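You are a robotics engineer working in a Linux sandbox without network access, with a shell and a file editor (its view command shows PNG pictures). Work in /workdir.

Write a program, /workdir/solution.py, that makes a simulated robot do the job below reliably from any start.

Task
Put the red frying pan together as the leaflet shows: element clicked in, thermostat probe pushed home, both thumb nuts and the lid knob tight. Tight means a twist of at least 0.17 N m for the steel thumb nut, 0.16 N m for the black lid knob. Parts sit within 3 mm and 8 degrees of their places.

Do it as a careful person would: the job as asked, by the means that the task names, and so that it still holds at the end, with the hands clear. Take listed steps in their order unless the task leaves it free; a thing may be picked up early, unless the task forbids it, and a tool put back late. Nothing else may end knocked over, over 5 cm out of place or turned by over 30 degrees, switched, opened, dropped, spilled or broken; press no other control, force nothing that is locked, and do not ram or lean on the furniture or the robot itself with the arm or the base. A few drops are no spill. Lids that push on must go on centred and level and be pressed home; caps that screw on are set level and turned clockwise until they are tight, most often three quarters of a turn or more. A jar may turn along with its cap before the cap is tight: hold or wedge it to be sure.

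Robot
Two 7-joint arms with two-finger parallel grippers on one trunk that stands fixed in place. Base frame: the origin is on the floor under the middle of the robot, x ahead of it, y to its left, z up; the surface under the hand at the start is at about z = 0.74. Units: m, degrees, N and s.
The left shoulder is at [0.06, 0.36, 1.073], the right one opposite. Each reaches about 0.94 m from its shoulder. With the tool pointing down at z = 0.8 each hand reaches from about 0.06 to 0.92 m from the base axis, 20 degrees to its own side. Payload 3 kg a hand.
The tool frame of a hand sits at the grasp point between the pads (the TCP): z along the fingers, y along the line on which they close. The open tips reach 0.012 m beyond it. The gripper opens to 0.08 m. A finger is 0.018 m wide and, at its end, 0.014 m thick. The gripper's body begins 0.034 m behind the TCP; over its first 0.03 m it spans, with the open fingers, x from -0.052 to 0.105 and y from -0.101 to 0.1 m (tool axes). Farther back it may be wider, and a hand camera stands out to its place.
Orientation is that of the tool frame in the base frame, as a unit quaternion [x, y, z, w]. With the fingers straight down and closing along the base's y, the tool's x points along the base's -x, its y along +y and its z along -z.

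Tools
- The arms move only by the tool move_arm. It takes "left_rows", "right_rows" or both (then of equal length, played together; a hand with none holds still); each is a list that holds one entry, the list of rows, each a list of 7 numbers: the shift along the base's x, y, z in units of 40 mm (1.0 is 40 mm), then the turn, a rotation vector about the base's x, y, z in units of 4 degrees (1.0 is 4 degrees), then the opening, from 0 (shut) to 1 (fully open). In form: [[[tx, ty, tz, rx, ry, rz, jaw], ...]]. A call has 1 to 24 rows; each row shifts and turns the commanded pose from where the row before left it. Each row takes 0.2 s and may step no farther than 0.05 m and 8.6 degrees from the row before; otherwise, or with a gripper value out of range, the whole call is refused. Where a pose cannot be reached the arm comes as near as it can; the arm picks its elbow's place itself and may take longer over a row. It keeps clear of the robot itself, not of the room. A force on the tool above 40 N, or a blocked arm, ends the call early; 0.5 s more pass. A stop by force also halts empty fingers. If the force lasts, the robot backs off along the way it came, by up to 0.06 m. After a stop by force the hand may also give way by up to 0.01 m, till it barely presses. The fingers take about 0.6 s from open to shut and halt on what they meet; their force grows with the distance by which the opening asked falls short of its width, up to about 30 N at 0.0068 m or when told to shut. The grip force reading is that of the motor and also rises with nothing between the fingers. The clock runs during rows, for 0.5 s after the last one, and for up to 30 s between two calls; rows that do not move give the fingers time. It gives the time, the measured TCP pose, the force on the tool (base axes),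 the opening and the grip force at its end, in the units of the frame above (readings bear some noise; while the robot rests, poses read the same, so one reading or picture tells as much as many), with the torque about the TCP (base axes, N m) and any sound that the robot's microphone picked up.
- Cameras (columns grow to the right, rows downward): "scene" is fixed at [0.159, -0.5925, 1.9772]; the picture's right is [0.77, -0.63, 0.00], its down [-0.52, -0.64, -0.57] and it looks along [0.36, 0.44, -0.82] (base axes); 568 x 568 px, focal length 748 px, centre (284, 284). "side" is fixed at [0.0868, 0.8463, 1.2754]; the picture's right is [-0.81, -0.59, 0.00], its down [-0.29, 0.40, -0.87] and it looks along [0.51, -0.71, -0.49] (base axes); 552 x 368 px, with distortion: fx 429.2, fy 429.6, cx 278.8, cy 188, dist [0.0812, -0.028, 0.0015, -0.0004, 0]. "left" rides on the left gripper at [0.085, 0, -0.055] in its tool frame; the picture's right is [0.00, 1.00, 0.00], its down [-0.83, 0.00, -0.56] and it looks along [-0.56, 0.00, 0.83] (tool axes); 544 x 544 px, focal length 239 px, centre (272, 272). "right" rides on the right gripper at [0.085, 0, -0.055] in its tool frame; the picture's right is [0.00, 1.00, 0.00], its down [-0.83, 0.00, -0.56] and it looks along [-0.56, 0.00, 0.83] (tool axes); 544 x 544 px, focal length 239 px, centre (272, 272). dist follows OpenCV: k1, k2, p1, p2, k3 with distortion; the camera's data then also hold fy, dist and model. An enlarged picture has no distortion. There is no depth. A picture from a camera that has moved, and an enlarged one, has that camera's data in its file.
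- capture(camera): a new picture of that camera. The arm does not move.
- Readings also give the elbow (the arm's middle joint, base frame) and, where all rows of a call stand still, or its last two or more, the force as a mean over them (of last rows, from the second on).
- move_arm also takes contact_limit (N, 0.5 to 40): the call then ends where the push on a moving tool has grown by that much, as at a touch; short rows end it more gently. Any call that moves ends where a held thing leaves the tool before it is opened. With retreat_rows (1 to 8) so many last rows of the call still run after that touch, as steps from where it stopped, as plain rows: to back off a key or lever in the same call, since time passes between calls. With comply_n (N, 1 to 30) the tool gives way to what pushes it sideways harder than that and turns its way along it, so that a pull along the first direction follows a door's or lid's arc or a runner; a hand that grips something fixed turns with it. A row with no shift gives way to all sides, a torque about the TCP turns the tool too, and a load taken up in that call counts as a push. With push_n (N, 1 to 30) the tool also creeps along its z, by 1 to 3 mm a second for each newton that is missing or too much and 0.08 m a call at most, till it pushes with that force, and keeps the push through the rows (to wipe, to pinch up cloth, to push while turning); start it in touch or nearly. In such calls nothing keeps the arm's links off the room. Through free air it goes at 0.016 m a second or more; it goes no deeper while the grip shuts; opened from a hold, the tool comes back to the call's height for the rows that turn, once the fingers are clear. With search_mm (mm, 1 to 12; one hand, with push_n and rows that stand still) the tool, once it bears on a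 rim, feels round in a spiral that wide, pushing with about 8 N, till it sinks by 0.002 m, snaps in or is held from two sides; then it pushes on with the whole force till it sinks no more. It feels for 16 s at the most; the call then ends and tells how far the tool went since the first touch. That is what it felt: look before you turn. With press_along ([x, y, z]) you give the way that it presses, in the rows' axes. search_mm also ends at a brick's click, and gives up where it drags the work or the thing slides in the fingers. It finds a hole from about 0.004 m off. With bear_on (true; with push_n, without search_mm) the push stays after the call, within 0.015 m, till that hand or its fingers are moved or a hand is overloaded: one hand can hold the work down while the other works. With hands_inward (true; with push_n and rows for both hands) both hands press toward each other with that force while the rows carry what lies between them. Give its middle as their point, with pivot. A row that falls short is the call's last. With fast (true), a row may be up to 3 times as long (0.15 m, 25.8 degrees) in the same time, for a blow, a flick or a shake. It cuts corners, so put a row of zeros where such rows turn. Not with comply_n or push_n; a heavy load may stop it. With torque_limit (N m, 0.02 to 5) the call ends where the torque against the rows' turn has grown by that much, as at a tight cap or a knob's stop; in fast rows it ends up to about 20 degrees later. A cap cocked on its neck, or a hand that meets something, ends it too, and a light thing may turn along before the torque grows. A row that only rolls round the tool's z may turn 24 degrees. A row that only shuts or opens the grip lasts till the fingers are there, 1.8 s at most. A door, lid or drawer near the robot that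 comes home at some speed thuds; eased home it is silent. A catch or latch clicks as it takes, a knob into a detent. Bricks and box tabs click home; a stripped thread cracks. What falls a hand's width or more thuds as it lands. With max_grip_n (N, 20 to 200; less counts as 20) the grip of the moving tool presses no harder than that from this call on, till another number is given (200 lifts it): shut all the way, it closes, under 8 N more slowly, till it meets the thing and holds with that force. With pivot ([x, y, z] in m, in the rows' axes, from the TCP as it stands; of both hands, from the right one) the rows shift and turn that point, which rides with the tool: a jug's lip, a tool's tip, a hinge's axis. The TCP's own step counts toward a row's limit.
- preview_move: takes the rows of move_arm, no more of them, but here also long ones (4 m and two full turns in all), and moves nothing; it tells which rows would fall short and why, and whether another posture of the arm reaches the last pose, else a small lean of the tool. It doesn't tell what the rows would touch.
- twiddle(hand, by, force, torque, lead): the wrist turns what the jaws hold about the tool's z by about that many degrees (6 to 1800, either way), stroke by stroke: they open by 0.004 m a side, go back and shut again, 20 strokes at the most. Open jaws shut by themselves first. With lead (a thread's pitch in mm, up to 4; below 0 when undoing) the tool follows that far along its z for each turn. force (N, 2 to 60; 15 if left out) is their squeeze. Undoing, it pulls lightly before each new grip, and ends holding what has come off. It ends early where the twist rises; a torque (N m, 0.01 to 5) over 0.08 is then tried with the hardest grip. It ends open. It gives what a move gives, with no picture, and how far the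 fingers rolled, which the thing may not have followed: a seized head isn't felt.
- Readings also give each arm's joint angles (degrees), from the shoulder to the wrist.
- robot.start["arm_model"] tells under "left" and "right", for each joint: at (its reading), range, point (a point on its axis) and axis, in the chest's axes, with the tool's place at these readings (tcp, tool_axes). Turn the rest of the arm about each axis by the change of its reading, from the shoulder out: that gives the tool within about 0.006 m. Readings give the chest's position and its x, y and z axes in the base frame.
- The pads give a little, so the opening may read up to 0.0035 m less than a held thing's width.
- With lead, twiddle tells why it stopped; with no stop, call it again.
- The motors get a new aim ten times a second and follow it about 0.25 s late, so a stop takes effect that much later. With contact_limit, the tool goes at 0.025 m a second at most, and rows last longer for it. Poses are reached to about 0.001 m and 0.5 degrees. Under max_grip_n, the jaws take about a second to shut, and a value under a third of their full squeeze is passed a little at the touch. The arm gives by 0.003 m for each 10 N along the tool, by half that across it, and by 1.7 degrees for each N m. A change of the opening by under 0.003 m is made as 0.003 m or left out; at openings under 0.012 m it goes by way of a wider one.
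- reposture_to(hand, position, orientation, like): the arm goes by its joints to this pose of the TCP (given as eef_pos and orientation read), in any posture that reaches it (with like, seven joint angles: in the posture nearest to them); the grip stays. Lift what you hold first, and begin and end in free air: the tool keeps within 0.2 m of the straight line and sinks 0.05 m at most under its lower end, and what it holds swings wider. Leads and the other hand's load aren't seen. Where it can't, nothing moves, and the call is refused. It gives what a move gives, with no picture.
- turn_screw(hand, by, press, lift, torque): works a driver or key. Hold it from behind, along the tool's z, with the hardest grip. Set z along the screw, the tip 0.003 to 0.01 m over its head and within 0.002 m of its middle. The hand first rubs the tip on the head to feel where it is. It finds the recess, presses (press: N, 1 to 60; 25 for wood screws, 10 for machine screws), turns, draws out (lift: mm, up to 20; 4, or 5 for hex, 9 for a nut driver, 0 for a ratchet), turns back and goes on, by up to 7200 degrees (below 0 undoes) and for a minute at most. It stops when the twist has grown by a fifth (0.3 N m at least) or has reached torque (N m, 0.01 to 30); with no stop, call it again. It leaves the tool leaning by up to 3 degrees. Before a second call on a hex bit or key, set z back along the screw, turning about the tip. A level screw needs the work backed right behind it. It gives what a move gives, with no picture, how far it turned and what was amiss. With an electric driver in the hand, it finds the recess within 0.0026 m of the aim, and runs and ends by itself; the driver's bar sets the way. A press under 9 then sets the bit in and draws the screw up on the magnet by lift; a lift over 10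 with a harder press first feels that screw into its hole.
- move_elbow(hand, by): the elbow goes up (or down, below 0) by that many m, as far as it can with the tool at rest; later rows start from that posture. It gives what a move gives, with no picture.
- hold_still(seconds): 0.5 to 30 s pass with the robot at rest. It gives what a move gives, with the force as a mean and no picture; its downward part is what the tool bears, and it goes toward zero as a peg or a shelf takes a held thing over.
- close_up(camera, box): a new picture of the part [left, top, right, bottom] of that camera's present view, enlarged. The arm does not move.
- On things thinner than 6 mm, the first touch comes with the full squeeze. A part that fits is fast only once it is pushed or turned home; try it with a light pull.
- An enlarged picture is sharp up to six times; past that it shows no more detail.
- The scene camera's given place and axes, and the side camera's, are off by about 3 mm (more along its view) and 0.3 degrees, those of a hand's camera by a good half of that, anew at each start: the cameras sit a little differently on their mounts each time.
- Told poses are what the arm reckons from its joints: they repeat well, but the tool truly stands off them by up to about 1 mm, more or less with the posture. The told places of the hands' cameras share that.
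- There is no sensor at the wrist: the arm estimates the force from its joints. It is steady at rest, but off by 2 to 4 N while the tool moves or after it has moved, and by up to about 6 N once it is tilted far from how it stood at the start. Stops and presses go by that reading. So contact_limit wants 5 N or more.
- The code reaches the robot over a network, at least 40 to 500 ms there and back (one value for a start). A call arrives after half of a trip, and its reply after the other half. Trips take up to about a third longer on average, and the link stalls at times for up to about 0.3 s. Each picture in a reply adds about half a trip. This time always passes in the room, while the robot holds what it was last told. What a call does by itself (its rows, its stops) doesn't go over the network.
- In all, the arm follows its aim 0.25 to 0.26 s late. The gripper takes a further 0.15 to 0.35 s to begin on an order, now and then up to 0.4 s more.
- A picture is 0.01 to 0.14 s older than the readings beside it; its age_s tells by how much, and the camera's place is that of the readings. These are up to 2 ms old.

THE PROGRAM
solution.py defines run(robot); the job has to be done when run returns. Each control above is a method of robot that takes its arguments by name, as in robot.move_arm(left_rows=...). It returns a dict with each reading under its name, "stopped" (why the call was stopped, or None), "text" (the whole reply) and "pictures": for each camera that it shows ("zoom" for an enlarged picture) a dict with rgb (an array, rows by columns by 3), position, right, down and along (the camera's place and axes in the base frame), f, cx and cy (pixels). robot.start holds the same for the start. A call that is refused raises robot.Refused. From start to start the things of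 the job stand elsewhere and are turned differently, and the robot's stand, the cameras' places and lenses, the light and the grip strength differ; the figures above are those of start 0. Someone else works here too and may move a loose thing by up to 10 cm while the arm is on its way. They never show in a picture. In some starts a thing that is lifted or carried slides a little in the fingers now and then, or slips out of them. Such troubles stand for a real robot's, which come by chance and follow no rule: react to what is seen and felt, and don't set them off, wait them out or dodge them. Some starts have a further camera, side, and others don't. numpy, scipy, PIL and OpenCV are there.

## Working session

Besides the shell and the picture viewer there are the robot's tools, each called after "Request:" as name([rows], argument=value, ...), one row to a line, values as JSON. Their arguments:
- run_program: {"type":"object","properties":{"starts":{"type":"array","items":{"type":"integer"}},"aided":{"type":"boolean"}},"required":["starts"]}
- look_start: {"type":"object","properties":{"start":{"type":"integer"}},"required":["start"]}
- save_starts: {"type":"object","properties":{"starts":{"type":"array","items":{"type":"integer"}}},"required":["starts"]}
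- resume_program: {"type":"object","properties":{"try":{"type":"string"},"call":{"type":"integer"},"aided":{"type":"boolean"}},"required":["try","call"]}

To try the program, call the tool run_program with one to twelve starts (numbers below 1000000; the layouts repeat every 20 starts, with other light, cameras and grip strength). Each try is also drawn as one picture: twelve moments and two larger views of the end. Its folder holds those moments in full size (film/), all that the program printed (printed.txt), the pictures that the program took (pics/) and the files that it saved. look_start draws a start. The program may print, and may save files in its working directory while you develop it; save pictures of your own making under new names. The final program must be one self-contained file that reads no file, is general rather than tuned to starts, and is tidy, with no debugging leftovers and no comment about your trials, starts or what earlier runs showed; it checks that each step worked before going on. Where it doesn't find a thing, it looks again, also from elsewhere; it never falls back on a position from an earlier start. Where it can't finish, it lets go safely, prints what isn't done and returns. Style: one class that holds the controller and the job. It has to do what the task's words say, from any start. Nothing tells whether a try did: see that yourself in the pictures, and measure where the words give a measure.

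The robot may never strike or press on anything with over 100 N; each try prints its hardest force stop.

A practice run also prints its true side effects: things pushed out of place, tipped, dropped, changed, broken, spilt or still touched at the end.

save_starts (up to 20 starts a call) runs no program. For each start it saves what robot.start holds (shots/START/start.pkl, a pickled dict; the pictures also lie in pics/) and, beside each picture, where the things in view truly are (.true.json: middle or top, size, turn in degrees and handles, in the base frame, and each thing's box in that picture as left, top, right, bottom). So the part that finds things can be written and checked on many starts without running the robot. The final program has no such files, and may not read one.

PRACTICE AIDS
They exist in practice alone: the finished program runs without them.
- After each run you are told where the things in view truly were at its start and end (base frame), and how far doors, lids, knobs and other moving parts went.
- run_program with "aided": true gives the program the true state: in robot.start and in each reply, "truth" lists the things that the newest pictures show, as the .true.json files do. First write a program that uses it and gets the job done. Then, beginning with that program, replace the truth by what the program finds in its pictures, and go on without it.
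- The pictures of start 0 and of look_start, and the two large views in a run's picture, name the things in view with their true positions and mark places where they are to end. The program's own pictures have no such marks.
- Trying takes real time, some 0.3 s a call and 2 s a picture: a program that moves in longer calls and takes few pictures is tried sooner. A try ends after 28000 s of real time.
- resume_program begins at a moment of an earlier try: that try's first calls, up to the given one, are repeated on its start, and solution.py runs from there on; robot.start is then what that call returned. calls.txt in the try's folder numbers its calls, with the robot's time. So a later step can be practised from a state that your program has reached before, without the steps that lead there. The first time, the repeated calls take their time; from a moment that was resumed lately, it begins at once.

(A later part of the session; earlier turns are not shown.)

```bash
cd /workdir; cat src/c_vision.py dev/x_common.py dev/build.py dev/offline.py dev/t_survey.py
```

```text
    # ------------------------------------------------------------ pictures

    def make_view(self, hand, picture):
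        """A picture with its camera's calibrated pose and the pose of the tool that took it."""
        told = np.eye(4)
        axes = np.array([picture["right"], picture["down"], picture["along"]], float).T
        told[:3, :3] = Rotation.from_matrix(axes).as_matrix()
        told[:3, 3] = 1000.0 * np.asarray(picture["position"])
        tool = told @ inverse(CAMERA_MOUNT)
        rgb = np.asarray(picture["rgb"], np.float32)
        blur = 0.6 if picture["f"] < 1.5 * CAMERA_F else 1.0
        return SimpleNamespace(hand=hand, rgb=rgb, tone=cv2.GaussianBlur(np.sqrt(rgb + 4.0), (0, 0), blur),
                               tool=tool, camera=tool @ self.mount[hand], opening=self.opening(hand),
                               f=picture["f"], centre=np.array([picture["cx"], picture["cy"]]) - 0.5)

    def capture(self, hand):
        return self.make_view(hand, self.robot.capture(camera=hand)["pictures"][hand])

    def close_up(self, hand, point, radius):
        """An enlarged picture of a ball around the point, or None if that is out of view."""
        local = apply(inverse(self.tool(hand) @ self.mount[hand]), point)
        if local[2] < 20.0:
            return None
        middle = CAMERA_SIZE / 2 + CAMERA_F * local[:2] / local[2]
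        if middle.min() < 0 or middle.max() > CAMERA_SIZE:
            return None
        size = int(np.clip(2.1 * radius * CAMERA_F * norm(local) / local[2] ** 2, 92, CAMERA_SIZE))
        if size > 0.85 * CAMERA_SIZE:
            return self.capture(hand)
        left, top = (int(np.clip(value - size / 2, 0, CAMERA_SIZE - size)) for value in middle)
        reply = self.robot.close_up(camera=hand, box=[left, top, left + size, top + size])
        return self.make_view(hand, reply["pictures"]["zoom"])

    @staticmethod
    def project(view, points):
        local = apply(inverse(view.camera), points)
        return view.centre + view.f * local[..., :2] / np.maximum(local[..., 2:], 1.0)

    def visible(self, view, points):
        """Which points lie in the picture and are not behind the hand's own fingers or body."""
        pixels = self.project(view, points)
        seen = ((pixels > 3) & (pixels < np.array(view.rgb.shape[1::-1]) - 4)).all(axis=-1)
        eye = self.mount[view.hand][:3, 3]
        rays = apply(inverse(view.tool), points) - eye
        seen &= rays[..., 2] > -0.29 * rays[..., 0]
        for x in (10.0, 0.0, -10.0):
            share = (x - eye[0]) / np.minimum(rays[..., 0], -1e-6)
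            across = np.abs(eye[1] + share * rays[..., 1]) - view.opening / 2
            depth = eye[2] + share * rays[..., 2]
            seen &= ~((share < 1.0) & (depth < 10.5) & (across > -2.0) & (across < 15.0 + np.maximum(0.0, -0.6 * depth)))
        return seen

    @staticmethod
    def sample(image, pixels):
        pixels = pixels.astype(np.float32)
        return cv2.remap(image, pixels[..., 0], pixels[..., 1], cv2.INTER_LINEAR, borderMode=cv2.BORDER_REPLICATE)

    # ------------------------------------------------------------ fitting a shape to a picture

    def edges_in_view(self, view, form, pose):
        """The shape's edges and silhouettes in the base frame as far as the view shows them, and how many it could."""
        groups, outlines = [form.edges], []
        for corners in form.solids:
            hull = ConvexHull(self.project(view, apply(pose, corners)))
            loop = corners[np.r_[hull.vertices[::-1], hull.vertices[-1]]]
            run = np.r_[0.0, np.cumsum(np.linalg.norm(np.diff(loop, axis=0), axis=1))]
            stops = np.arange(0.5, run[-1], max(1.5, run[-1] / 120))
            places = np.stack([np.interp(stops, run, loop[:, axis]) for axis in range(3)], axis=1)
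            directions = unit(np.diff(loop, axis=0))[np.searchsorted(run, stops) - 1]
            groups.append(np.c_[places, directions, np.tile([*form.outline, 0.0], (len(stops), 1))])
            outlines.append(hull.equations)
        for index, sides in enumerate(outlines, 1):
            for other in set(range(1, len(groups))) - {index}:
                pixels = self.project(view, apply(pose, groups[other][:, :3]))
                groups[other] = groups[other][(pixels @ sides[:, :2].T + sides[:, 2]).max(axis=1) > 2.0]
        edges, eye = np.vstack(groups), (inverse(pose) @ view.camera)[:3, 3]
        edges[:, :3] += edges[:, 9:] * unit(np.cross(edges[:, 3:6], eye - edges[:, :3]))
        for faces in form.faces:
            outside = faces[:, :3] @ eye + faces[:, 3] + 0.7
            closing = (eye - edges[:, :3]) @ faces[:, :3].T
            shares = outside / np.where(np.abs(closing) < 1e-9, 1e-9, closing)
            enters = np.where(closing > -1e-9, shares, -np.inf).max(axis=1)
            leaves = np.where(closing > -1e-9, np.inf, shares).min(axis=1)
            edges = edges[enters > np.minimum(leaves, 1.0)]
        if form.well:
            floor, radius, brim = form.well
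            at_brim = floor[:, :2] + (eye - floor[:, :3])[:, :2] * (brim - floor[:, 2:3]) / (eye[2] - floor[:, 2:3])
            edges = np.vstack([edges, floor[np.hypot(*at_brim.T) < radius - 1.0]])
        edges = moved(edges, pose)
        return edges[self.visible(view, edges[:, :3])], len(edges)

    def match_edges(self, view, edges, reach):
        """Searches across each edge. Gives its normal, the way to the step found, its strength and the pixel size."""
        rays = view.camera[:3, 3] - edges[:, :3]
        normals = unit(np.cross(edges[:, 3:6], rays))
        pixel = float(np.median(np.linalg.norm(rays, axis=1))) / view.f
        reach = max(reach, 1.5 * pixel)
        half = int(reach / (0.5 * pixel)) + 3
        offsets = 0.5 * pixel * np.arange(-half, half + 1)
        across = edges[:, None, :3] + offsets[:, None] * normals[:, None]
        profile = sum(self.sample(view.tone, self.project(view, across + slide * pixel * edges[:, None, 3:6]))
                      for slide in (-1.5, 0.0, 1.5)) / 3
        steps = profile[:, 4:] - profile[:, :-4]
        offsets = offsets[2:-2]
        strength = np.where(edges[:, 6:9].any(axis=1)[:, None], np.einsum("ijk,ik->ij", steps, edges[:, 6:9]),
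                            np.linalg.norm(steps, axis=2))
        before, at, after = strength[:, :-2], strength[:, 1:-1], strength[:, 2:]
        peaks = np.where((at >= before) & (at > after), np.maximum(at, 0.0), 0.0)
        best = (peaks * np.exp(-0.7 * (offsets[1:-1] / reach) ** 2)).argmax(axis=1)
        pick = np.arange(len(edges)), best
        bend = np.minimum(before[pick] - 2 * at[pick] + after[pick], -1e-6)
        ways = offsets[best + 1] + 0.5 * pixel * np.clip(0.5 * (before[pick] - after[pick]) / bend, -0.5, 0.5)
        return normals, ways, peaks[pick], pixel

    def fit(self, views, form, pose, reach=5.0, rise=2.0, lean=0.3):
        """Moves the shape until its edges lie on those of the pictures.

        rise and lean say how far its height and its tilt may be off. Gives the pose and the
        share of its edges that the pictures confirm.
        """
        first = pose
        spread = np.array([30.0, 30.0, rise, *np.radians([lean, lean, 30.0 if form.period else 0.01])])
        support = 0.0
        for scale in (1.0, 1.0, 0.6, 0.35, 0.2, 0.12):
            window, pivot = max(scale * reach, 0.5), apply(pose, form.middle)
            tables, expected = [], 0.0
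            for view in views:
                edges, total = self.edges_in_view(view, form, pose)
                if len(edges) > 0.2 * total:
                    normals, ways, strength, pixel = self.match_edges(view, edges, window)
                    tables.append(np.c_[normals, np.cross(edges[:, :3] - pivot, normals), ways, strength,
                                        np.full(len(edges), pixel)])
                    expected += max(len(edges), 0.35 * total)
            if not tables:
                return first, 0.0
            table = np.vstack(tables)
            rows, (ways, strength, pixel) = table[:, :6], table[:, 6:].T
            trust = np.clip(strength / 1.2, 0.0, 1.0) * 40.0 / len(rows) / np.maximum(0.5 * pixel, 0.15 * window) ** 2
            drift = np.r_[pivot - apply(first, form.middle), np.radians(rotation_between(first, pose))]
            step = np.zeros(6)
            for width in (0.8, 0.5, 0.3, 0.3):
                weights = trust / (1.0 + ((ways - rows @ step) / np.maximum(width * window, 0.6 * pixel)) ** 2) ** 2
                step = np.linalg.solve(rows.T @ (weights[:, None] * rows) + np.diag(spread ** -2.0),
                                       rows.T @ (weights * ways) - drift / spread ** 2)
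            pose = frame(*(pivot + step[:3])) @ turned(np.degrees(step[3:])) @ frame(*-pivot) @ pose
            agree = (np.abs(ways - rows @ step) < np.maximum(0.8 * pixel, 0.4)) & (strength > 0.45)
            support = agree.sum() / expected
        return pose, support

    def calibrate(self, hand):
        """Finds where the camera really sits on its mount from the seams of the open finger pads."""
        pads = [PAD_EDGES * [1, -1, 1, -1, 1, -1, 1, 1, 1, 1], PAD_EDGES]
        self.mount[hand] = CAMERA_MOUNT
        views = [self.close_up(hand, apply(self.tool(hand), pad[:, :3].mean(axis=0)), 17.0) for pad in pads]
        found = []
        for view, pad in zip(views, pads):
            view.camera = CAMERA_MOUNT
            pixels = self.project(view, pad[:, :3])
            normals = unit(np.cross(pad[:, 3:6], CAMERA_MOUNT[:3, 3] - pad[:, :3]))
            across = 2.0 * unit(self.project(view, pad[:, :3] + 0.1 * normals) - pixels)
            slides = np.mgrid[-90:91:2, -90:91:2].reshape(2, -1).T
            grey, places = view.tone.mean(axis=2), pixels + slides[:, None]
            steps = self.sample(grey, places + across) - self.sample(grey, places - across)
            slide = slides[np.clip(steps, -1.0, 1.0).sum(axis=1).argmax()]
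            depth = apply(inverse(CAMERA_MOUNT), pad[:, :3])[:, 2:]
            rough = pad.copy()
            rough[:, :3] += (slide * depth / view.f) @ CAMERA_MOUNT[:3, :2].T
            normals, ways, strength, _ = self.match_edges(view, rough, 0.5)
            seen = rough[:, :3] + ways[:, None] * normals
            normals = unit(np.cross(pad[:, 3:6], CAMERA_MOUNT[:3, 3] - seen))
            found.append(np.c_[normals, np.cross(pad[:, :3], normals), ((seen - pad[:, :3]) * normals).sum(axis=1),
                               np.clip(strength, 0.0, 1.0)])
        found = np.vstack(found)
        rows, ways, trust = found[:, :6], found[:, 6], found[:, 7] * 20.0 / len(found) / 0.08 ** 2
        prior = np.diag(np.r_[3.0, 3.0, 3.0, np.radians([0.12, 0.12, 0.12])] ** -2.0)
        step = np.zeros(6)
        for width in (20.0, 1.0, 0.3, 0.15, 0.1):
            weights = trust / (1.0 + ((ways - rows @ step) / width) ** 2)
            step = np.linalg.solve(rows.T @ (weights[:, None] * rows) + prior, rows.T @ (weights * ways))
        if np.median(np.abs(ways - rows @ step)) > 0.15:
            return False
        self.mount[hand] = inverse(frame(*step[:3]) @ turned(np.degrees(step[3:]))) @ CAMERA_MOUNT
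        return True

    # ------------------------------------------------------------ searching a picture

    @staticmethod
    def channels(view):
        """Pictures of how dark, red, pale, warm and light each pixel is, against the view's usual light."""
        rgb = cv2.GaussianBlur(view.rgb, (0, 0), 0.6) + 8.0
        red, green, blue = np.moveaxis(rgb, 2, 0)
        usual = np.percentile(red[:int(0.6 * len(red))], 60)
        warmth = np.log(red / blue)
        wood = np.percentile(warmth[:int(0.6 * len(red))], 85)
        return {"dark": np.clip((0.68 - red / usual) / 0.12, -1.0, 1.0),
                "red": np.clip((red - 2 * green + blue) / (red + green + blue) / 0.1 - 1.0, -1.0, 1.0),
                "pale": np.clip((0.62 * wood - warmth) / 0.12, -1.0, 1.0) * (red > 0.6 * usual),
                "warm": np.clip(warmth / 0.25, -1.0, 3.0),
                "light": np.log(green / usual) / 0.4,
                "edge": view.tone}

    def plan_view(self, view, image, channel, xs, ys, z):
        """The channel as it lies on a level plane; edges come as the cosine and sine of twice their direction."""
        points = np.stack([*np.meshgrid(xs, ys), np.full((len(ys), len(xs)), z)], axis=-1)
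        seen = self.visible(view, points)
        flat = self.sample(image, self.project(view, points))
        if channel != "edge":
            return [(flat * seen).astype(np.float32)]
        scale = 0.25 * 2.0 / (xs[1] - xs[0])
        along_x, along_y = (cv2.Sobel(flat, -1, dx, 1 - dx, scale=scale) for dx in (1, 0))
        xx, yy, xy = ((a * b).sum(axis=2) for a, b in ((along_x, along_x), (along_y, along_y), (along_x, along_y)))
        size = (xx + yy + 0.6) / np.maximum(seen, 1e-6)
        return [cv2.GaussianBlur((part / size).astype(np.float32), (0, 0), 0.6) for part in (yy - xx, -2 * xy)]

    def candidates(self, view, form, floor, area, count):
        """The best places for the shape within area = (x0, x1, y0, y1), standing at the height floor."""
        grid, margin = form.grid, form.radius + norm(form.middle[:2]) + 10.0
        half = int(margin / grid) + 1
        xs, ys = (np.arange(low - half * grid, high + half * grid, grid) for low, high in (area[:2], area[2:]))
        channels = self.channels(view)
        layers = [(self.plan_view(view, channels[channel], channel, xs, ys, floor + samples[0, 2]), weight, samples)
                  for channel, weight, samples in form.sketch]
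        turns = max(1, int(np.radians(form.period) * form.radius / (3.0 * grid)))
        best, best_yaw = np.full((len(ys), len(xs)), -9.0, np.float32), np.zeros((len(ys), len(xs)))
        for yaw in np.arange(turns) * form.period / turns:
            score = 0.0
            for maps, weight, samples in layers:
                cells = np.round(apply(frame(yaw=yaw), samples[:, :3])[:, :2] / grid).astype(int) + half
                factors = [1.0]
                if len(maps) == 2:
                    doubled = 2 * (np.arctan2(samples[:, 4], samples[:, 3]) + np.radians(yaw))
                    factors = [np.cos(doubled), np.sin(doubled)]
                for flat, factor in zip(maps, factors):
                    kernel = np.zeros((2 * half + 1, 2 * half + 1), np.float32)
                    np.add.at(kernel, (cells[:, 1], cells[:, 0]), factor * weight / len(samples))
                    score = score + cv2.filter2D(flat, -1, kernel, borderType=cv2.BORDER_CONSTANT)
            best_yaw[score > best] = yaw
            best = np.maximum(best, score)
        best, found = best[half:-half, half:-half].copy(), []
        for _ in range(count):
            row, column = np.unravel_index(best.argmax(), best.shape)
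            found.append((float(best[row, column]),
                          frame(xs[column + half], ys[row + half], floor, best_yaw[row + half, column + half])))
            cv2.circle(best, (int(column), int(row)), int(0.9 * form.radius / grid), -9.0, -1)
        return found


import pickle
np.set_printoptions(precision=1,suppress=True,linewidth=170)
NAMES={'stand':'stand','dish':'reflector','element':'element','pan':'red pan','handle':'handle','nut':'nut','lid':'glass','knob':'knob','probe':'probe','tray':'tray'}
OFF={'stand':(0,37.5),'handle':(-19,0),'probe':(0,-11.5)}
def true_pose(kind,t):
    z=t['foot_top_z'][0]*1000+(2 if kind=='handle' else 0)
    return frame(t['centre'][0]*1000,t['centre'][1]*1000,z,t['yaw'])@frame(*OFF.get(kind,(0,0)))
def show(p): return f"{p[:3,3]} yaw {yaw_of(p):.1f} tilt {tilt_of(p):.1f}"
class X(PanAssembler):
    def command(s,name,**a):
        r=super().command(name,**a)
        h=a.get('hand') or ('left' if 'left_rows' in a else 'right')
        if r['stopped'] or s.verbose or name!='move_arm' or len(a)>1:
            print('  >',name,{k:v for k,v in a.items() if 'rows' not in k},show(s.tool(h)),'F',s.force(h),'T',np.round(r[h+'_wrist_torque'],2).tolist(),'w',round(s.opening(h),1),'g',r[h+'_finger_force'],'STOP:'+str(r['stopped'])[13:90] if r['stopped'] else '',
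              {k:v for k,v in r.items() if not k.startswith(('left_','right_','chest','stopped in')) and k not in('text','pictures','stopped','time_s','truth') and 'joints allow' not in k})
        return r
    verbose=False
    def truths(s,kind=None,cam='scene'):
        T=s.robot.capture(camera=cam)['truth']
        return T if kind is None else [t for t in T if NAMES[kind] in t['name']]
    def report(s,*kinds,cam='scene'):
        T=s.truths(cam=cam)
        for t in T:
            if any(NAMES[k] in t['name'] for k in kinds): print('  T',t['name'],t['centre'],t['yaw'],t['tilt'],t['foot_top_z'])
    def view_pose(s,point,height,yaw,ahead=0):
        "camera above point (ahead = how far the point lies ahead of nadir)"
        return frame(*point,yaw)@frame(85-ahead,0,height-55)@DOWN
    def over(s,h,pose,z=960,**k):
        a=s.tool(h).copy(); b=pose.copy(); a[2,3]=max(a[2,3],z); b[2,3]=max(b[2,3],z)
        return s.move(h,a,b,pose,rest=2,**k)
    def meas(s,h,kind,pose,views=(),**k):
        f=SHAPES[kind]; v=s.close_up(h,apply(pose,f.middle),f.radius+6)
        p,sup=s.fit([*views,v],f,pose,**k); print('  M',kind,show(p),round(sup,2)); s.v=v; return p
    def exact(s,h,pose):
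        s.move(h,pose,step=15,rest=2)
        for _ in range(2):
            if norm((s.tool(h)-pose)[:3,3])>0.6: s.move(h,pose,rest=1)
    def begin(s):
        for h in HANDS:
            if s.opening(h)<79: s.set_jaw(h,80,rest=4)
            s.calibrate(h)
    def g(s,k,cam='scene',i=0):
        return true_pose(k,s.truths(k,cam)[i])
    def inhand(s,h,kind,held,**k):
        p=s.meas(h,kind,s.tool(h)@held,reach=4,rise=4,lean=4); held=inverse(s.tool(h))@p; print('  grasp',show(inverse(held))); return held
    def grab(s,h,width):
        rows=[]; w=s.jaw[h]
        while w>width-1 and w>12:
            w=max(width+1,w-8) if w>width+1.1 else w-3; s.jaw[h]=w; rows+=s.still(h,1)
        s.jaw[h]=0; s.play(h,rows+s.still(h,2)); print('  grabbed',round(s.opening(h),1),s.reading[h+'_finger_force'],s.force(h))
    def pick(s,h,kind,p,G,width,extra=14):
        s.over(h,shifted(p@G,[0,0,90]))
        p=s.meas(h,kind,p); s.set_jaw(h,width+extra,0)
        s.exact(h,shifted(p@G,[0,0,30])); s.move(h,p@G,step=5,rest=1,contact_limit=8)
        s.grab(h,width); held=inverse(s.tool(h))@p
        s.move(h,shifted(s.tool(h),[0,0,40]),step=10,rest=2); print('  F',s.force(h),s.reading[h+'_wrist_torque'])
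        return s.inhand(h,kind,held)
    def inhand(s,h,kind,held,**k):
        f=SHAPES[kind]; v=s.close_up(h,apply(s.tool(h)@held,f.middle),f.radius+10); s.v=v; best=(None,-1); rng=np.random.default_rng(0)
        for i in range(40):
            d=np.eye(4) if i==0 else frame(rng.normal()*2,0,rng.normal()*3+2)@turned([rng.normal()*(6 if kind in('pan','dish') else 1),rng.normal()*7,0])
            p,sup=s.fit([v],f,v.tool@d@held,reach=5,rise=5,lean=5); p,sup=s.fit([v],f,p,reach=2,rise=5,lean=5)
            if sup>best[1]: best=p,sup
            if sup>.85: break
        held=inverse(v.tool)@best[0]; print('  inhand',kind,show(best[0]),round(best[1],2),i,'grasp',show(inverse(held))); return held
import sys
parts=sys.argv[1:]
open('/workdir/solution.py','w').write(''.join(open('/workdir/'+p).read() for p in parts))
import sys,pickle,time,numpy as np,cv2
src=open('/workdir/src/a_head.py').read()+'''
class V:
    def __init__(s): s.mount={h:CAMERA_MOUNT for h in HANDS}; s.w=80.0
    def opening(s,h): return s.w
'''+open('/workdir/src/c_vision.py').read()
exec(compile(src,'src','exec'))
np.set_printoptions(precision=2,suppress=True,linewidth=170)
NAMES={'stand':'stand','dish':'reflector','element':'element','pan':'red pan','handle':'handle','nut':'nut','lid':'glass','knob':'knob','probe':'probe','tray':'tray'}
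OFF={'stand':(0,37.5),'handle':(-19,0),'probe':(0,-11.5)}
def true_pose(kind,t):
    z=t['foot_top_z'][0]*1000+(2 if kind=='handle' else 0)
    return frame(t['centre'][0]*1000,t['centre'][1]*1000,z,t['yaw'])@frame(*OFF.get(kind,(0,0)))
def calib(v,h,pics):
    it=iter(pics); v.close_up=lambda *a:v.make_view(h,next(it)); v.tool=lambda h:np.eye(4); ok=v.calibrate(h); del v.close_up; return ok
def draw(v,view,form,pose,k=1.0,gain=0.7):
    im=cv2.resize((255*(view.rgb[:,:,::-1]/255)**gain).astype(np.uint8),None,fx=k,fy=k,interpolation=cv2.INTER_CUBIC)
    e,_=v.edges_in_view(view,form,pose)
    if len(e):
        n,w,s,px=v.match_edges(view,e,0.6)
        for (u,x),ww,ss in zip((v.project(view,e[:,:3])+0.5)*k-0.5,w,s):
            cv2.circle(im,(int(u*8),int(x*8)),8,(0,255,0) if abs(ww)<max(.8*px,.4) and ss>.45 else (0,0,255),-1,cv2.LINE_AA,3)
    return im
def grid(ims,cols,out):
    ims=list(ims)
    while len(ims)%cols: ims.append(ims[0]*0)
    cv2.imwrite(out,np.vstack([np.hstack(ims[i:i+cols]) for i in range(0,len(ims),cols)]))
def load_sv(s):
    import glob; return pickle.load(open(glob.glob(f'/workdir/runs/00[78]_start{s}/sv.pkl')[0],'rb'))
import json
def load_pic(path):
    d=json.load(open(path+'.json')); d['rgb']=cv2.imread(path+'.png')[:,:,::-1].copy(); return d
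def show(p): return f"{p[:3,3]} yaw {yaw_of(p):.1f} tilt {tilt_of(p):.1f}"
from offline import *
kinds=sys.argv[1].split(','); starts=eval(sys.argv[2]) if len(sys.argv)>2 else range(20,40)
R={k:[] for k in kinds}; F={k:[] for k in kinds}; T={k:0 for k in kinds}
for s in starts:
    data,truth=load_sv(s); v=V()
    for i,e in enumerate(data):
        h=e['h']
        if 'fingers' in e:
            if not calib(v,h,e['fingers']): print('calib failed',s,h)
        view=v.make_view(h,e['pic']); c=view.camera[:3,3]
        area=(c[0]-170,c[0]+240,c[1]-340,c[1]+340)
        for k in kinds:
            f=SHAPES[k]; t0=time.time(); cs=v.candidates(view,f,TABLE+(0 if k in('stand','tray') else 3),area,3); T[k]+=time.time()-t0
            tp=[true_pose(k,t) for t in truth if NAMES[k] in t['name']]
            hit=set()
            for sc,p in cs:
                d=[norm((p-q)[:2,3]) for q in tp]; j=int(np.argmin(d)) if d else 0
                q,sup=v.fit([view],f,p,reach=6,rise=2,lean=0.1)
                if d and d[j]<12:
                    hit.add(j); R[k].append((s,i,sc,sup,d[j],*(q-tp[j])[:3,3],wrap(yaw_of(q)-yaw_of(tp[j]),f.period) if f.period else 0))
                else: F[k].append((s,i,sc,sup,*p[:2,3]))
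            for j,q in enumerate(tp):
                m=apply(q,f.middle)
                if j not in hit and area[0]+20<m[0]<area[1]-20 and area[2]+20<m[1]<area[3]-20: print('miss',k,s,i,q[:2,3],[round(x[0],2) for x in cs])
for k in kinds:
    r=np.array(R[k]); f=np.array(F[k]); print('==',k,len(r),'t',round(T[k]/len(starts)/4,2)); print(' pct 0/10/50/90/100 of score,sup,d0,dx,dy,dz,dyaw'); print(np.percentile(r[:,2:],[0,10,50,90,100],axis=0).T)
    print(' false by score',f[np.argsort(-f[:,2])[:3]].tolist().__repr__()[:0],f[np.argsort(-f[:,2])[:3]].round(2).tolist(),' by sup',f[np.argsort(-f[:,3])[:3]].round(2).tolist())
```

```bash
cd /workdir; for i in 5 6 7 8 9; do echo "--- x$i"; cat dev/x$i.py; done; cat dev/layouts.py
```

```text
--- x5
def run(robot):
    s=X(robot); h='right'
    for i in range(3):
        r=s.command('twiddle',hand=h,by=1800,lead=1.0,torque=0.25); s.report('nut','pan',cam=h)
        if r['fingers rolled']<1700: break
    print(r['text'][r['text'].index('chest axes'):])
    r=s.command('twiddle',hand=h,by=90,lead=1.0,torque=0.25); s.report('nut','pan','handle',cam=h)
    print(r['text'][r['text'].index('chest axes'):])
--- x6
def run(robot):
    s=X(robot); h='right'
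    for i in range(3):
        r=s.command('twiddle',hand=h,by=900,lead=1.0,torque=0.25); s.report('nut','pan',cam=h)
        print(r['text'][r['text'].index('chest axes')+60:])
        if r['fingers rolled']<800: break
    s.jaw[h]=38; s.move(h,shifted(s.tool(h),[0,0,100])); s.begin()
    pan=frame(562.4,76.3,798,-90.6)
    s.over(h,s.view_pose(apply(pan,[0,0,45]),190,0,30)); pan=s.meas(h,'pan',pan); pan=frame(*pan[:3,3],0)
    p=frame(*s.g('lid')[:3,3],0)
    held=s.pick(h,'lid',p,frame(0,0,38)@DOWN,28)
    place=lambda z: pan@frame(0,0,z)@inverse(held)
    s.over(h,place(70),z=930)
    held=s.inhand(h,'lid',held)
    s.exact(h,place(55))
    s.move(h,place(25),step=3,contact_limit=6,rest=1); print(show(inverse(pan)@s.tool(h)@held))
    lid=s.tool(h)@held
    s.set_jaw(h,44); s.move(h,shifted(s.tool(h),[0,0,90]),rest=2); lid=s.meas(h,'lid',lid); s.report('lid','pan',cam=h)
    p=frame(*s.g('knob')[:3,3],0)
    held=s.pick(h,'knob',p,frame(0,0,25)@DOWN,40)
    lid=frame(*lid[:3,3],0)
    place=lambda z: lid@frame(0,0,z)@inverse(held)
    s.over(h,place(75),z=960)
    held=s.inhand(h,'knob',held)
    s.exact(h,place(58))
    s.move(h,place(35),step=2,contact_limit=5,rest=1); print(show(inverse(lid)@s.tool(h)@held))
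    s.report('lid','knob',cam=h)
    for i in range(5):
        r=s.command('twiddle',hand=h,by=720,lead=1.0,torque=0.25); s.report('lid','knob',cam=h)
        print(r['text'][r['text'].index('chest axes')+60:])
        if r['fingers rolled']<700: break
    s.jaw[h]=54; s.move(h,shifted(s.tool(h),[0,0,60]))
    st=frame(562.5,75.8,740,-90.5)
    held=s.pick(h,'probe',s.g('probe'),frame(0,-5,21,90)@DOWN,44)
    place=lambda y,z: st@frame(0,y,z)@inverse(held)
    s.over(h,place(-175,45),z=900)
    held=s.inhand(h,'probe',held)
    s.exact(h,place(-173,26.5)); s.capture(h)
    s.move(h,place(-140,26.5),step=3,contact_limit=5,rest=1); print(show(inverse(st)@s.tool(h)@held))
    for n in (6,10,15,20):
        s.play(h,s.still(h,8),push_n=n,press_along=st[:3,1].tolist()); print(show(inverse(st)@s.tool(h)@held)); s.report('stand','probe',cam=h)
        if 'heard' in s.reading: break
    s.set_jaw(h,58); s.move(h,shifted(s.tool(h),[0,0,100]),rest=2); s.report('stand','probe',cam=h)
--- x7
def run(robot):
    s=X(robot); h='right'
    s.jaw[h]=58; s.grab(h,40)
    s.report('lid','knob','pan',cam=h)
    def turn(deg,n,**k):
        s.play(h,[s.row(h,DOWN,frame(yaw=deg)@DOWN)]*n,**k)
        s.play(h,s.still(h,3),contact_limit=30); s.report('lid','knob','pan',cam=h)
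    s.play(h,s.still(h,8),push_n=15)
    turn(-2,24,push_n=15,torque_limit=0.3)
    turn(-2,24,push_n=15,torque_limit=0.05)
    s.set_jaw(h,56); s.play(h,s.still(h,3),contact_limit=30); s.report('lid','knob','pan',cam=h)
    s.grab(h,40); s.play(h,s.still(h,8),push_n=20)
    for i in range(10): turn(-1.5,1,push_n=20)
    s.set_jaw(h,56); s.play(h,s.still(h,3),contact_limit=30); s.report('lid','knob','pan',cam=h)
    s.grab(h,40); s.play(h,s.still(h,8),push_n=20)
    for i in range(10): turn(1.5,1,push_n=20)
    s.set_jaw(h,56)
--- x8
def run(robot):
    s=X(robot); h='right'; s.jaw[h]=58
    quiet=lambda name,**a:PanAssembler.command(s,name,**a)
    def tz(**k):
        v=[]
        for i in range(3): quiet('move_arm',right_rows=[s.still(h,1)],**k); v.append(s.reading['right_wrist_torque'][2])
        return np.mean(v)
    def sweep(label,deg,n,**k):
        out=[]
        for i in range(n):
            quiet('move_arm',right_rows=[[s.row(h,DOWN,frame(yaw=deg)@DOWN)]],**k); t=tz(**k); out.append(f"{yaw_of(s.tool(h)):.0f}:{t:.2f}"+('!'+s.reading['heard'] if 'heard' in s.reading else ''))
        print(label,' '.join(out))
    s.move(h,shifted(s.tool(h),[0,0,60]))
    p=frame(560.3,-36.6,857,75)@DOWN
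    s.over(h,shifted(p,[0,0,60]),z=965); s.set_jaw(h,39)
    sweep('free ccw',3,3); sweep('free cw',-3,3)
    s.exact(h,shifted(p,[0,0,20])); s.move(h,p,step=5,rest=1,contact_limit=8); s.grab(h,25)
    s.report('nut',cam=h); print(tz())
    sweep('undo',3,11); s.report('nut','pan',cam=h)
    sweep('do',-3,11); s.report('nut','pan',cam=h)
    quiet('move_arm',right_rows=[s.still(h,8)],push_n=20)
    sweep('undo push',3,11,push_n=20); s.report('nut','pan',cam=h)
    sweep('do push',-3,14,push_n=20); s.report('nut','pan',cam=h)
    s.set_jaw(h,39)
--- x9
def brace(c,direction,lean,r,z):
    return frame(c[0],c[1],z,direction+180)@frame(-r,0,0)@turned([0,-lean,0])@DOWN@frame(-9,0,-12)
def run(robot):
    s=X(robot); h='left'; s.jaw['right']=50; A='right'
    c=(562.3,75.3); d=115; L=36
    at=lambda a:frame(*c,904,d+a)@DOWN
    s.move(A,at(0),rest=2)
    s.jaw[h]=16
    s.move(h,frame(*c,900,d+180)@frame(-280,0,0)@DOWN,rest=2)
    s.move(h,brace(c,d,L,66,862),step=20,rest=2)
    s.move(h,brace(c,d,L,66,847),step=3,contact_limit=6)
    s.move(h,shifted(s.tool(h),[0,0,-3]),step=1,rest=2)
    s.play(h,s.still(h,4),push_n=10,press_along=[0,0,-1],bear_on=True)
    def rep(*k):
        T=s.truths(cam=A); print('   ',[(t['name'][-4:],t['yaw']) for t in T if any(NAMES[x] in t['name'] for x in k)],'left',s.force(h),s.reading.get('heard'),s.reading['time_s'])
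    rep('lid','knob'); print(s.reading['right joints allow a turn about the tool\'s z of'] if 'right joints allow a turn about the tool\'s z of' in s.reading else '')
    print([ (a,robot.preview_move(right_rows=[[s.row(A,at(0),at(a))]])['text'][:60]) for a in (-65,-80,-95,-120,-150)])
    for by,t in ((-40,None),(-40,None),(50,.25),(50,.25),(50,.25),(50,.25),(30,.35),(30,.5)):
        r=s.command('twiddle',hand=A,by=by,lead=float(np.sign(by)),**({'torque':t} if t else {})); rep('lid','knob')
        s.jaw[A]=s.opening(A); s.move(A,frame(*s.tool(A)[:3,3],d)@DOWN)
    s.set_jaw(A,50,0); s.move(h,shifted(s.tool(h),[0,0,20]),step=5); rep('lid','knob','nut')
from offline import *
import glob
def truth_of(s):
    T=[]
    if s>=20: return load_sv(s)[1]
    for f in glob.glob(f'/workdir/shots/{s}/pics/*.true.json'):
        for t in json.load(open(f)) if isinstance(json.load(open(f)),list) else json.load(open(f))['things']:
            if not any(u['name']==t['name'] and np.allclose(u['centre'],t['centre'],atol=.002) for u in T): T.append(t)
    return T
if __name__=='__main__':
  ims=[]
  for s in range(20,40):
    T=truth_of(s); k=0.42
    im=np.full((300,560,3),255,np.uint8)
    P=lambda p:(int(300-k*p[1]+20),int(300-k*(p[0]-280)))
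    for h in HANDS: cv2.circle(im,P(SHOULDER[h]),int(805*k),(200,200,255),1)
    for t in T:
        kind=[a for a,b in NAMES.items() if b in t['name']]
        c=frame(t['centre'][0]*1000,t['centre'][1]*1000,0,t['yaw'])
        if 'leaflet' in t['name']:
            sx,sy=np.array(t['size'][:2])*500
            cv2.polylines(im,[np.array([P(p) for p in apply(c,[[-sx,-sy,0],[sx,-sy,0],[sx,sy,0],[-sx,sy,0]])])],True,(0,150,0),1); continue
        if not kind: print(t['name']); continue
        kind=kind[0]; p=true_pose(kind,t)
        def poly(x0,x1,y0,y1,col=(0,0,0)): cv2.polylines(im,[np.array([P(q) for q in apply(p,[[x0,y0,0],[x1,y0,0],[x1,y1,0],[x0,y1,0]])])],True,col,1)
        def circ(r,col=(0,0,0)): cv2.circle(im,P(p[:3,3]),int(r*k),col,1)
        if kind=='tray': poly(-135,135,-175,175,(150,150,150))
        if kind=='stand': circ(92); poly(-24,24,-169,-86); poly(-162,162,-27,27,(255,150,0)); poly(-22,22,-205,-118,(255,150,0))
        if kind=='pan': circ(86,(0,0,255)); poly(-125,125,-14,14,(0,0,255))
        if kind=='dish': circ(66,(100,100,100))
        if kind=='element': circ(47); poly(-44,44,-3,3)
        if kind=='lid': circ(86,(200,100,0)); circ(14)
        if kind=='knob': circ(20)
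        if kind=='nut': cv2.circle(im,P(p[:3,3]),int(12.5*k),(0,140,255),-1)
        if kind=='handle': poly(-16,16,-20,20,(200,0,200)); poly(16,50,-27,27,(200,0,200))
        if kind=='probe': poly(-22,22,-26,26); poly(-4,4,26,49)
    cv2.putText(im,f'L{s-20} n{len(T)}',(5,20),0,.6,(0,0,0),2); cv2.rectangle(im,(0,0),(559,299),(0,0,0),1); ims.append(im)
  grid(ims[:12],3,'/workdir/pics/lay_a.png'); grid(ims[12:],3,'/workdir/pics/lay_b.png')
  print(json.dumps(truth_of(20))[:1500])
```

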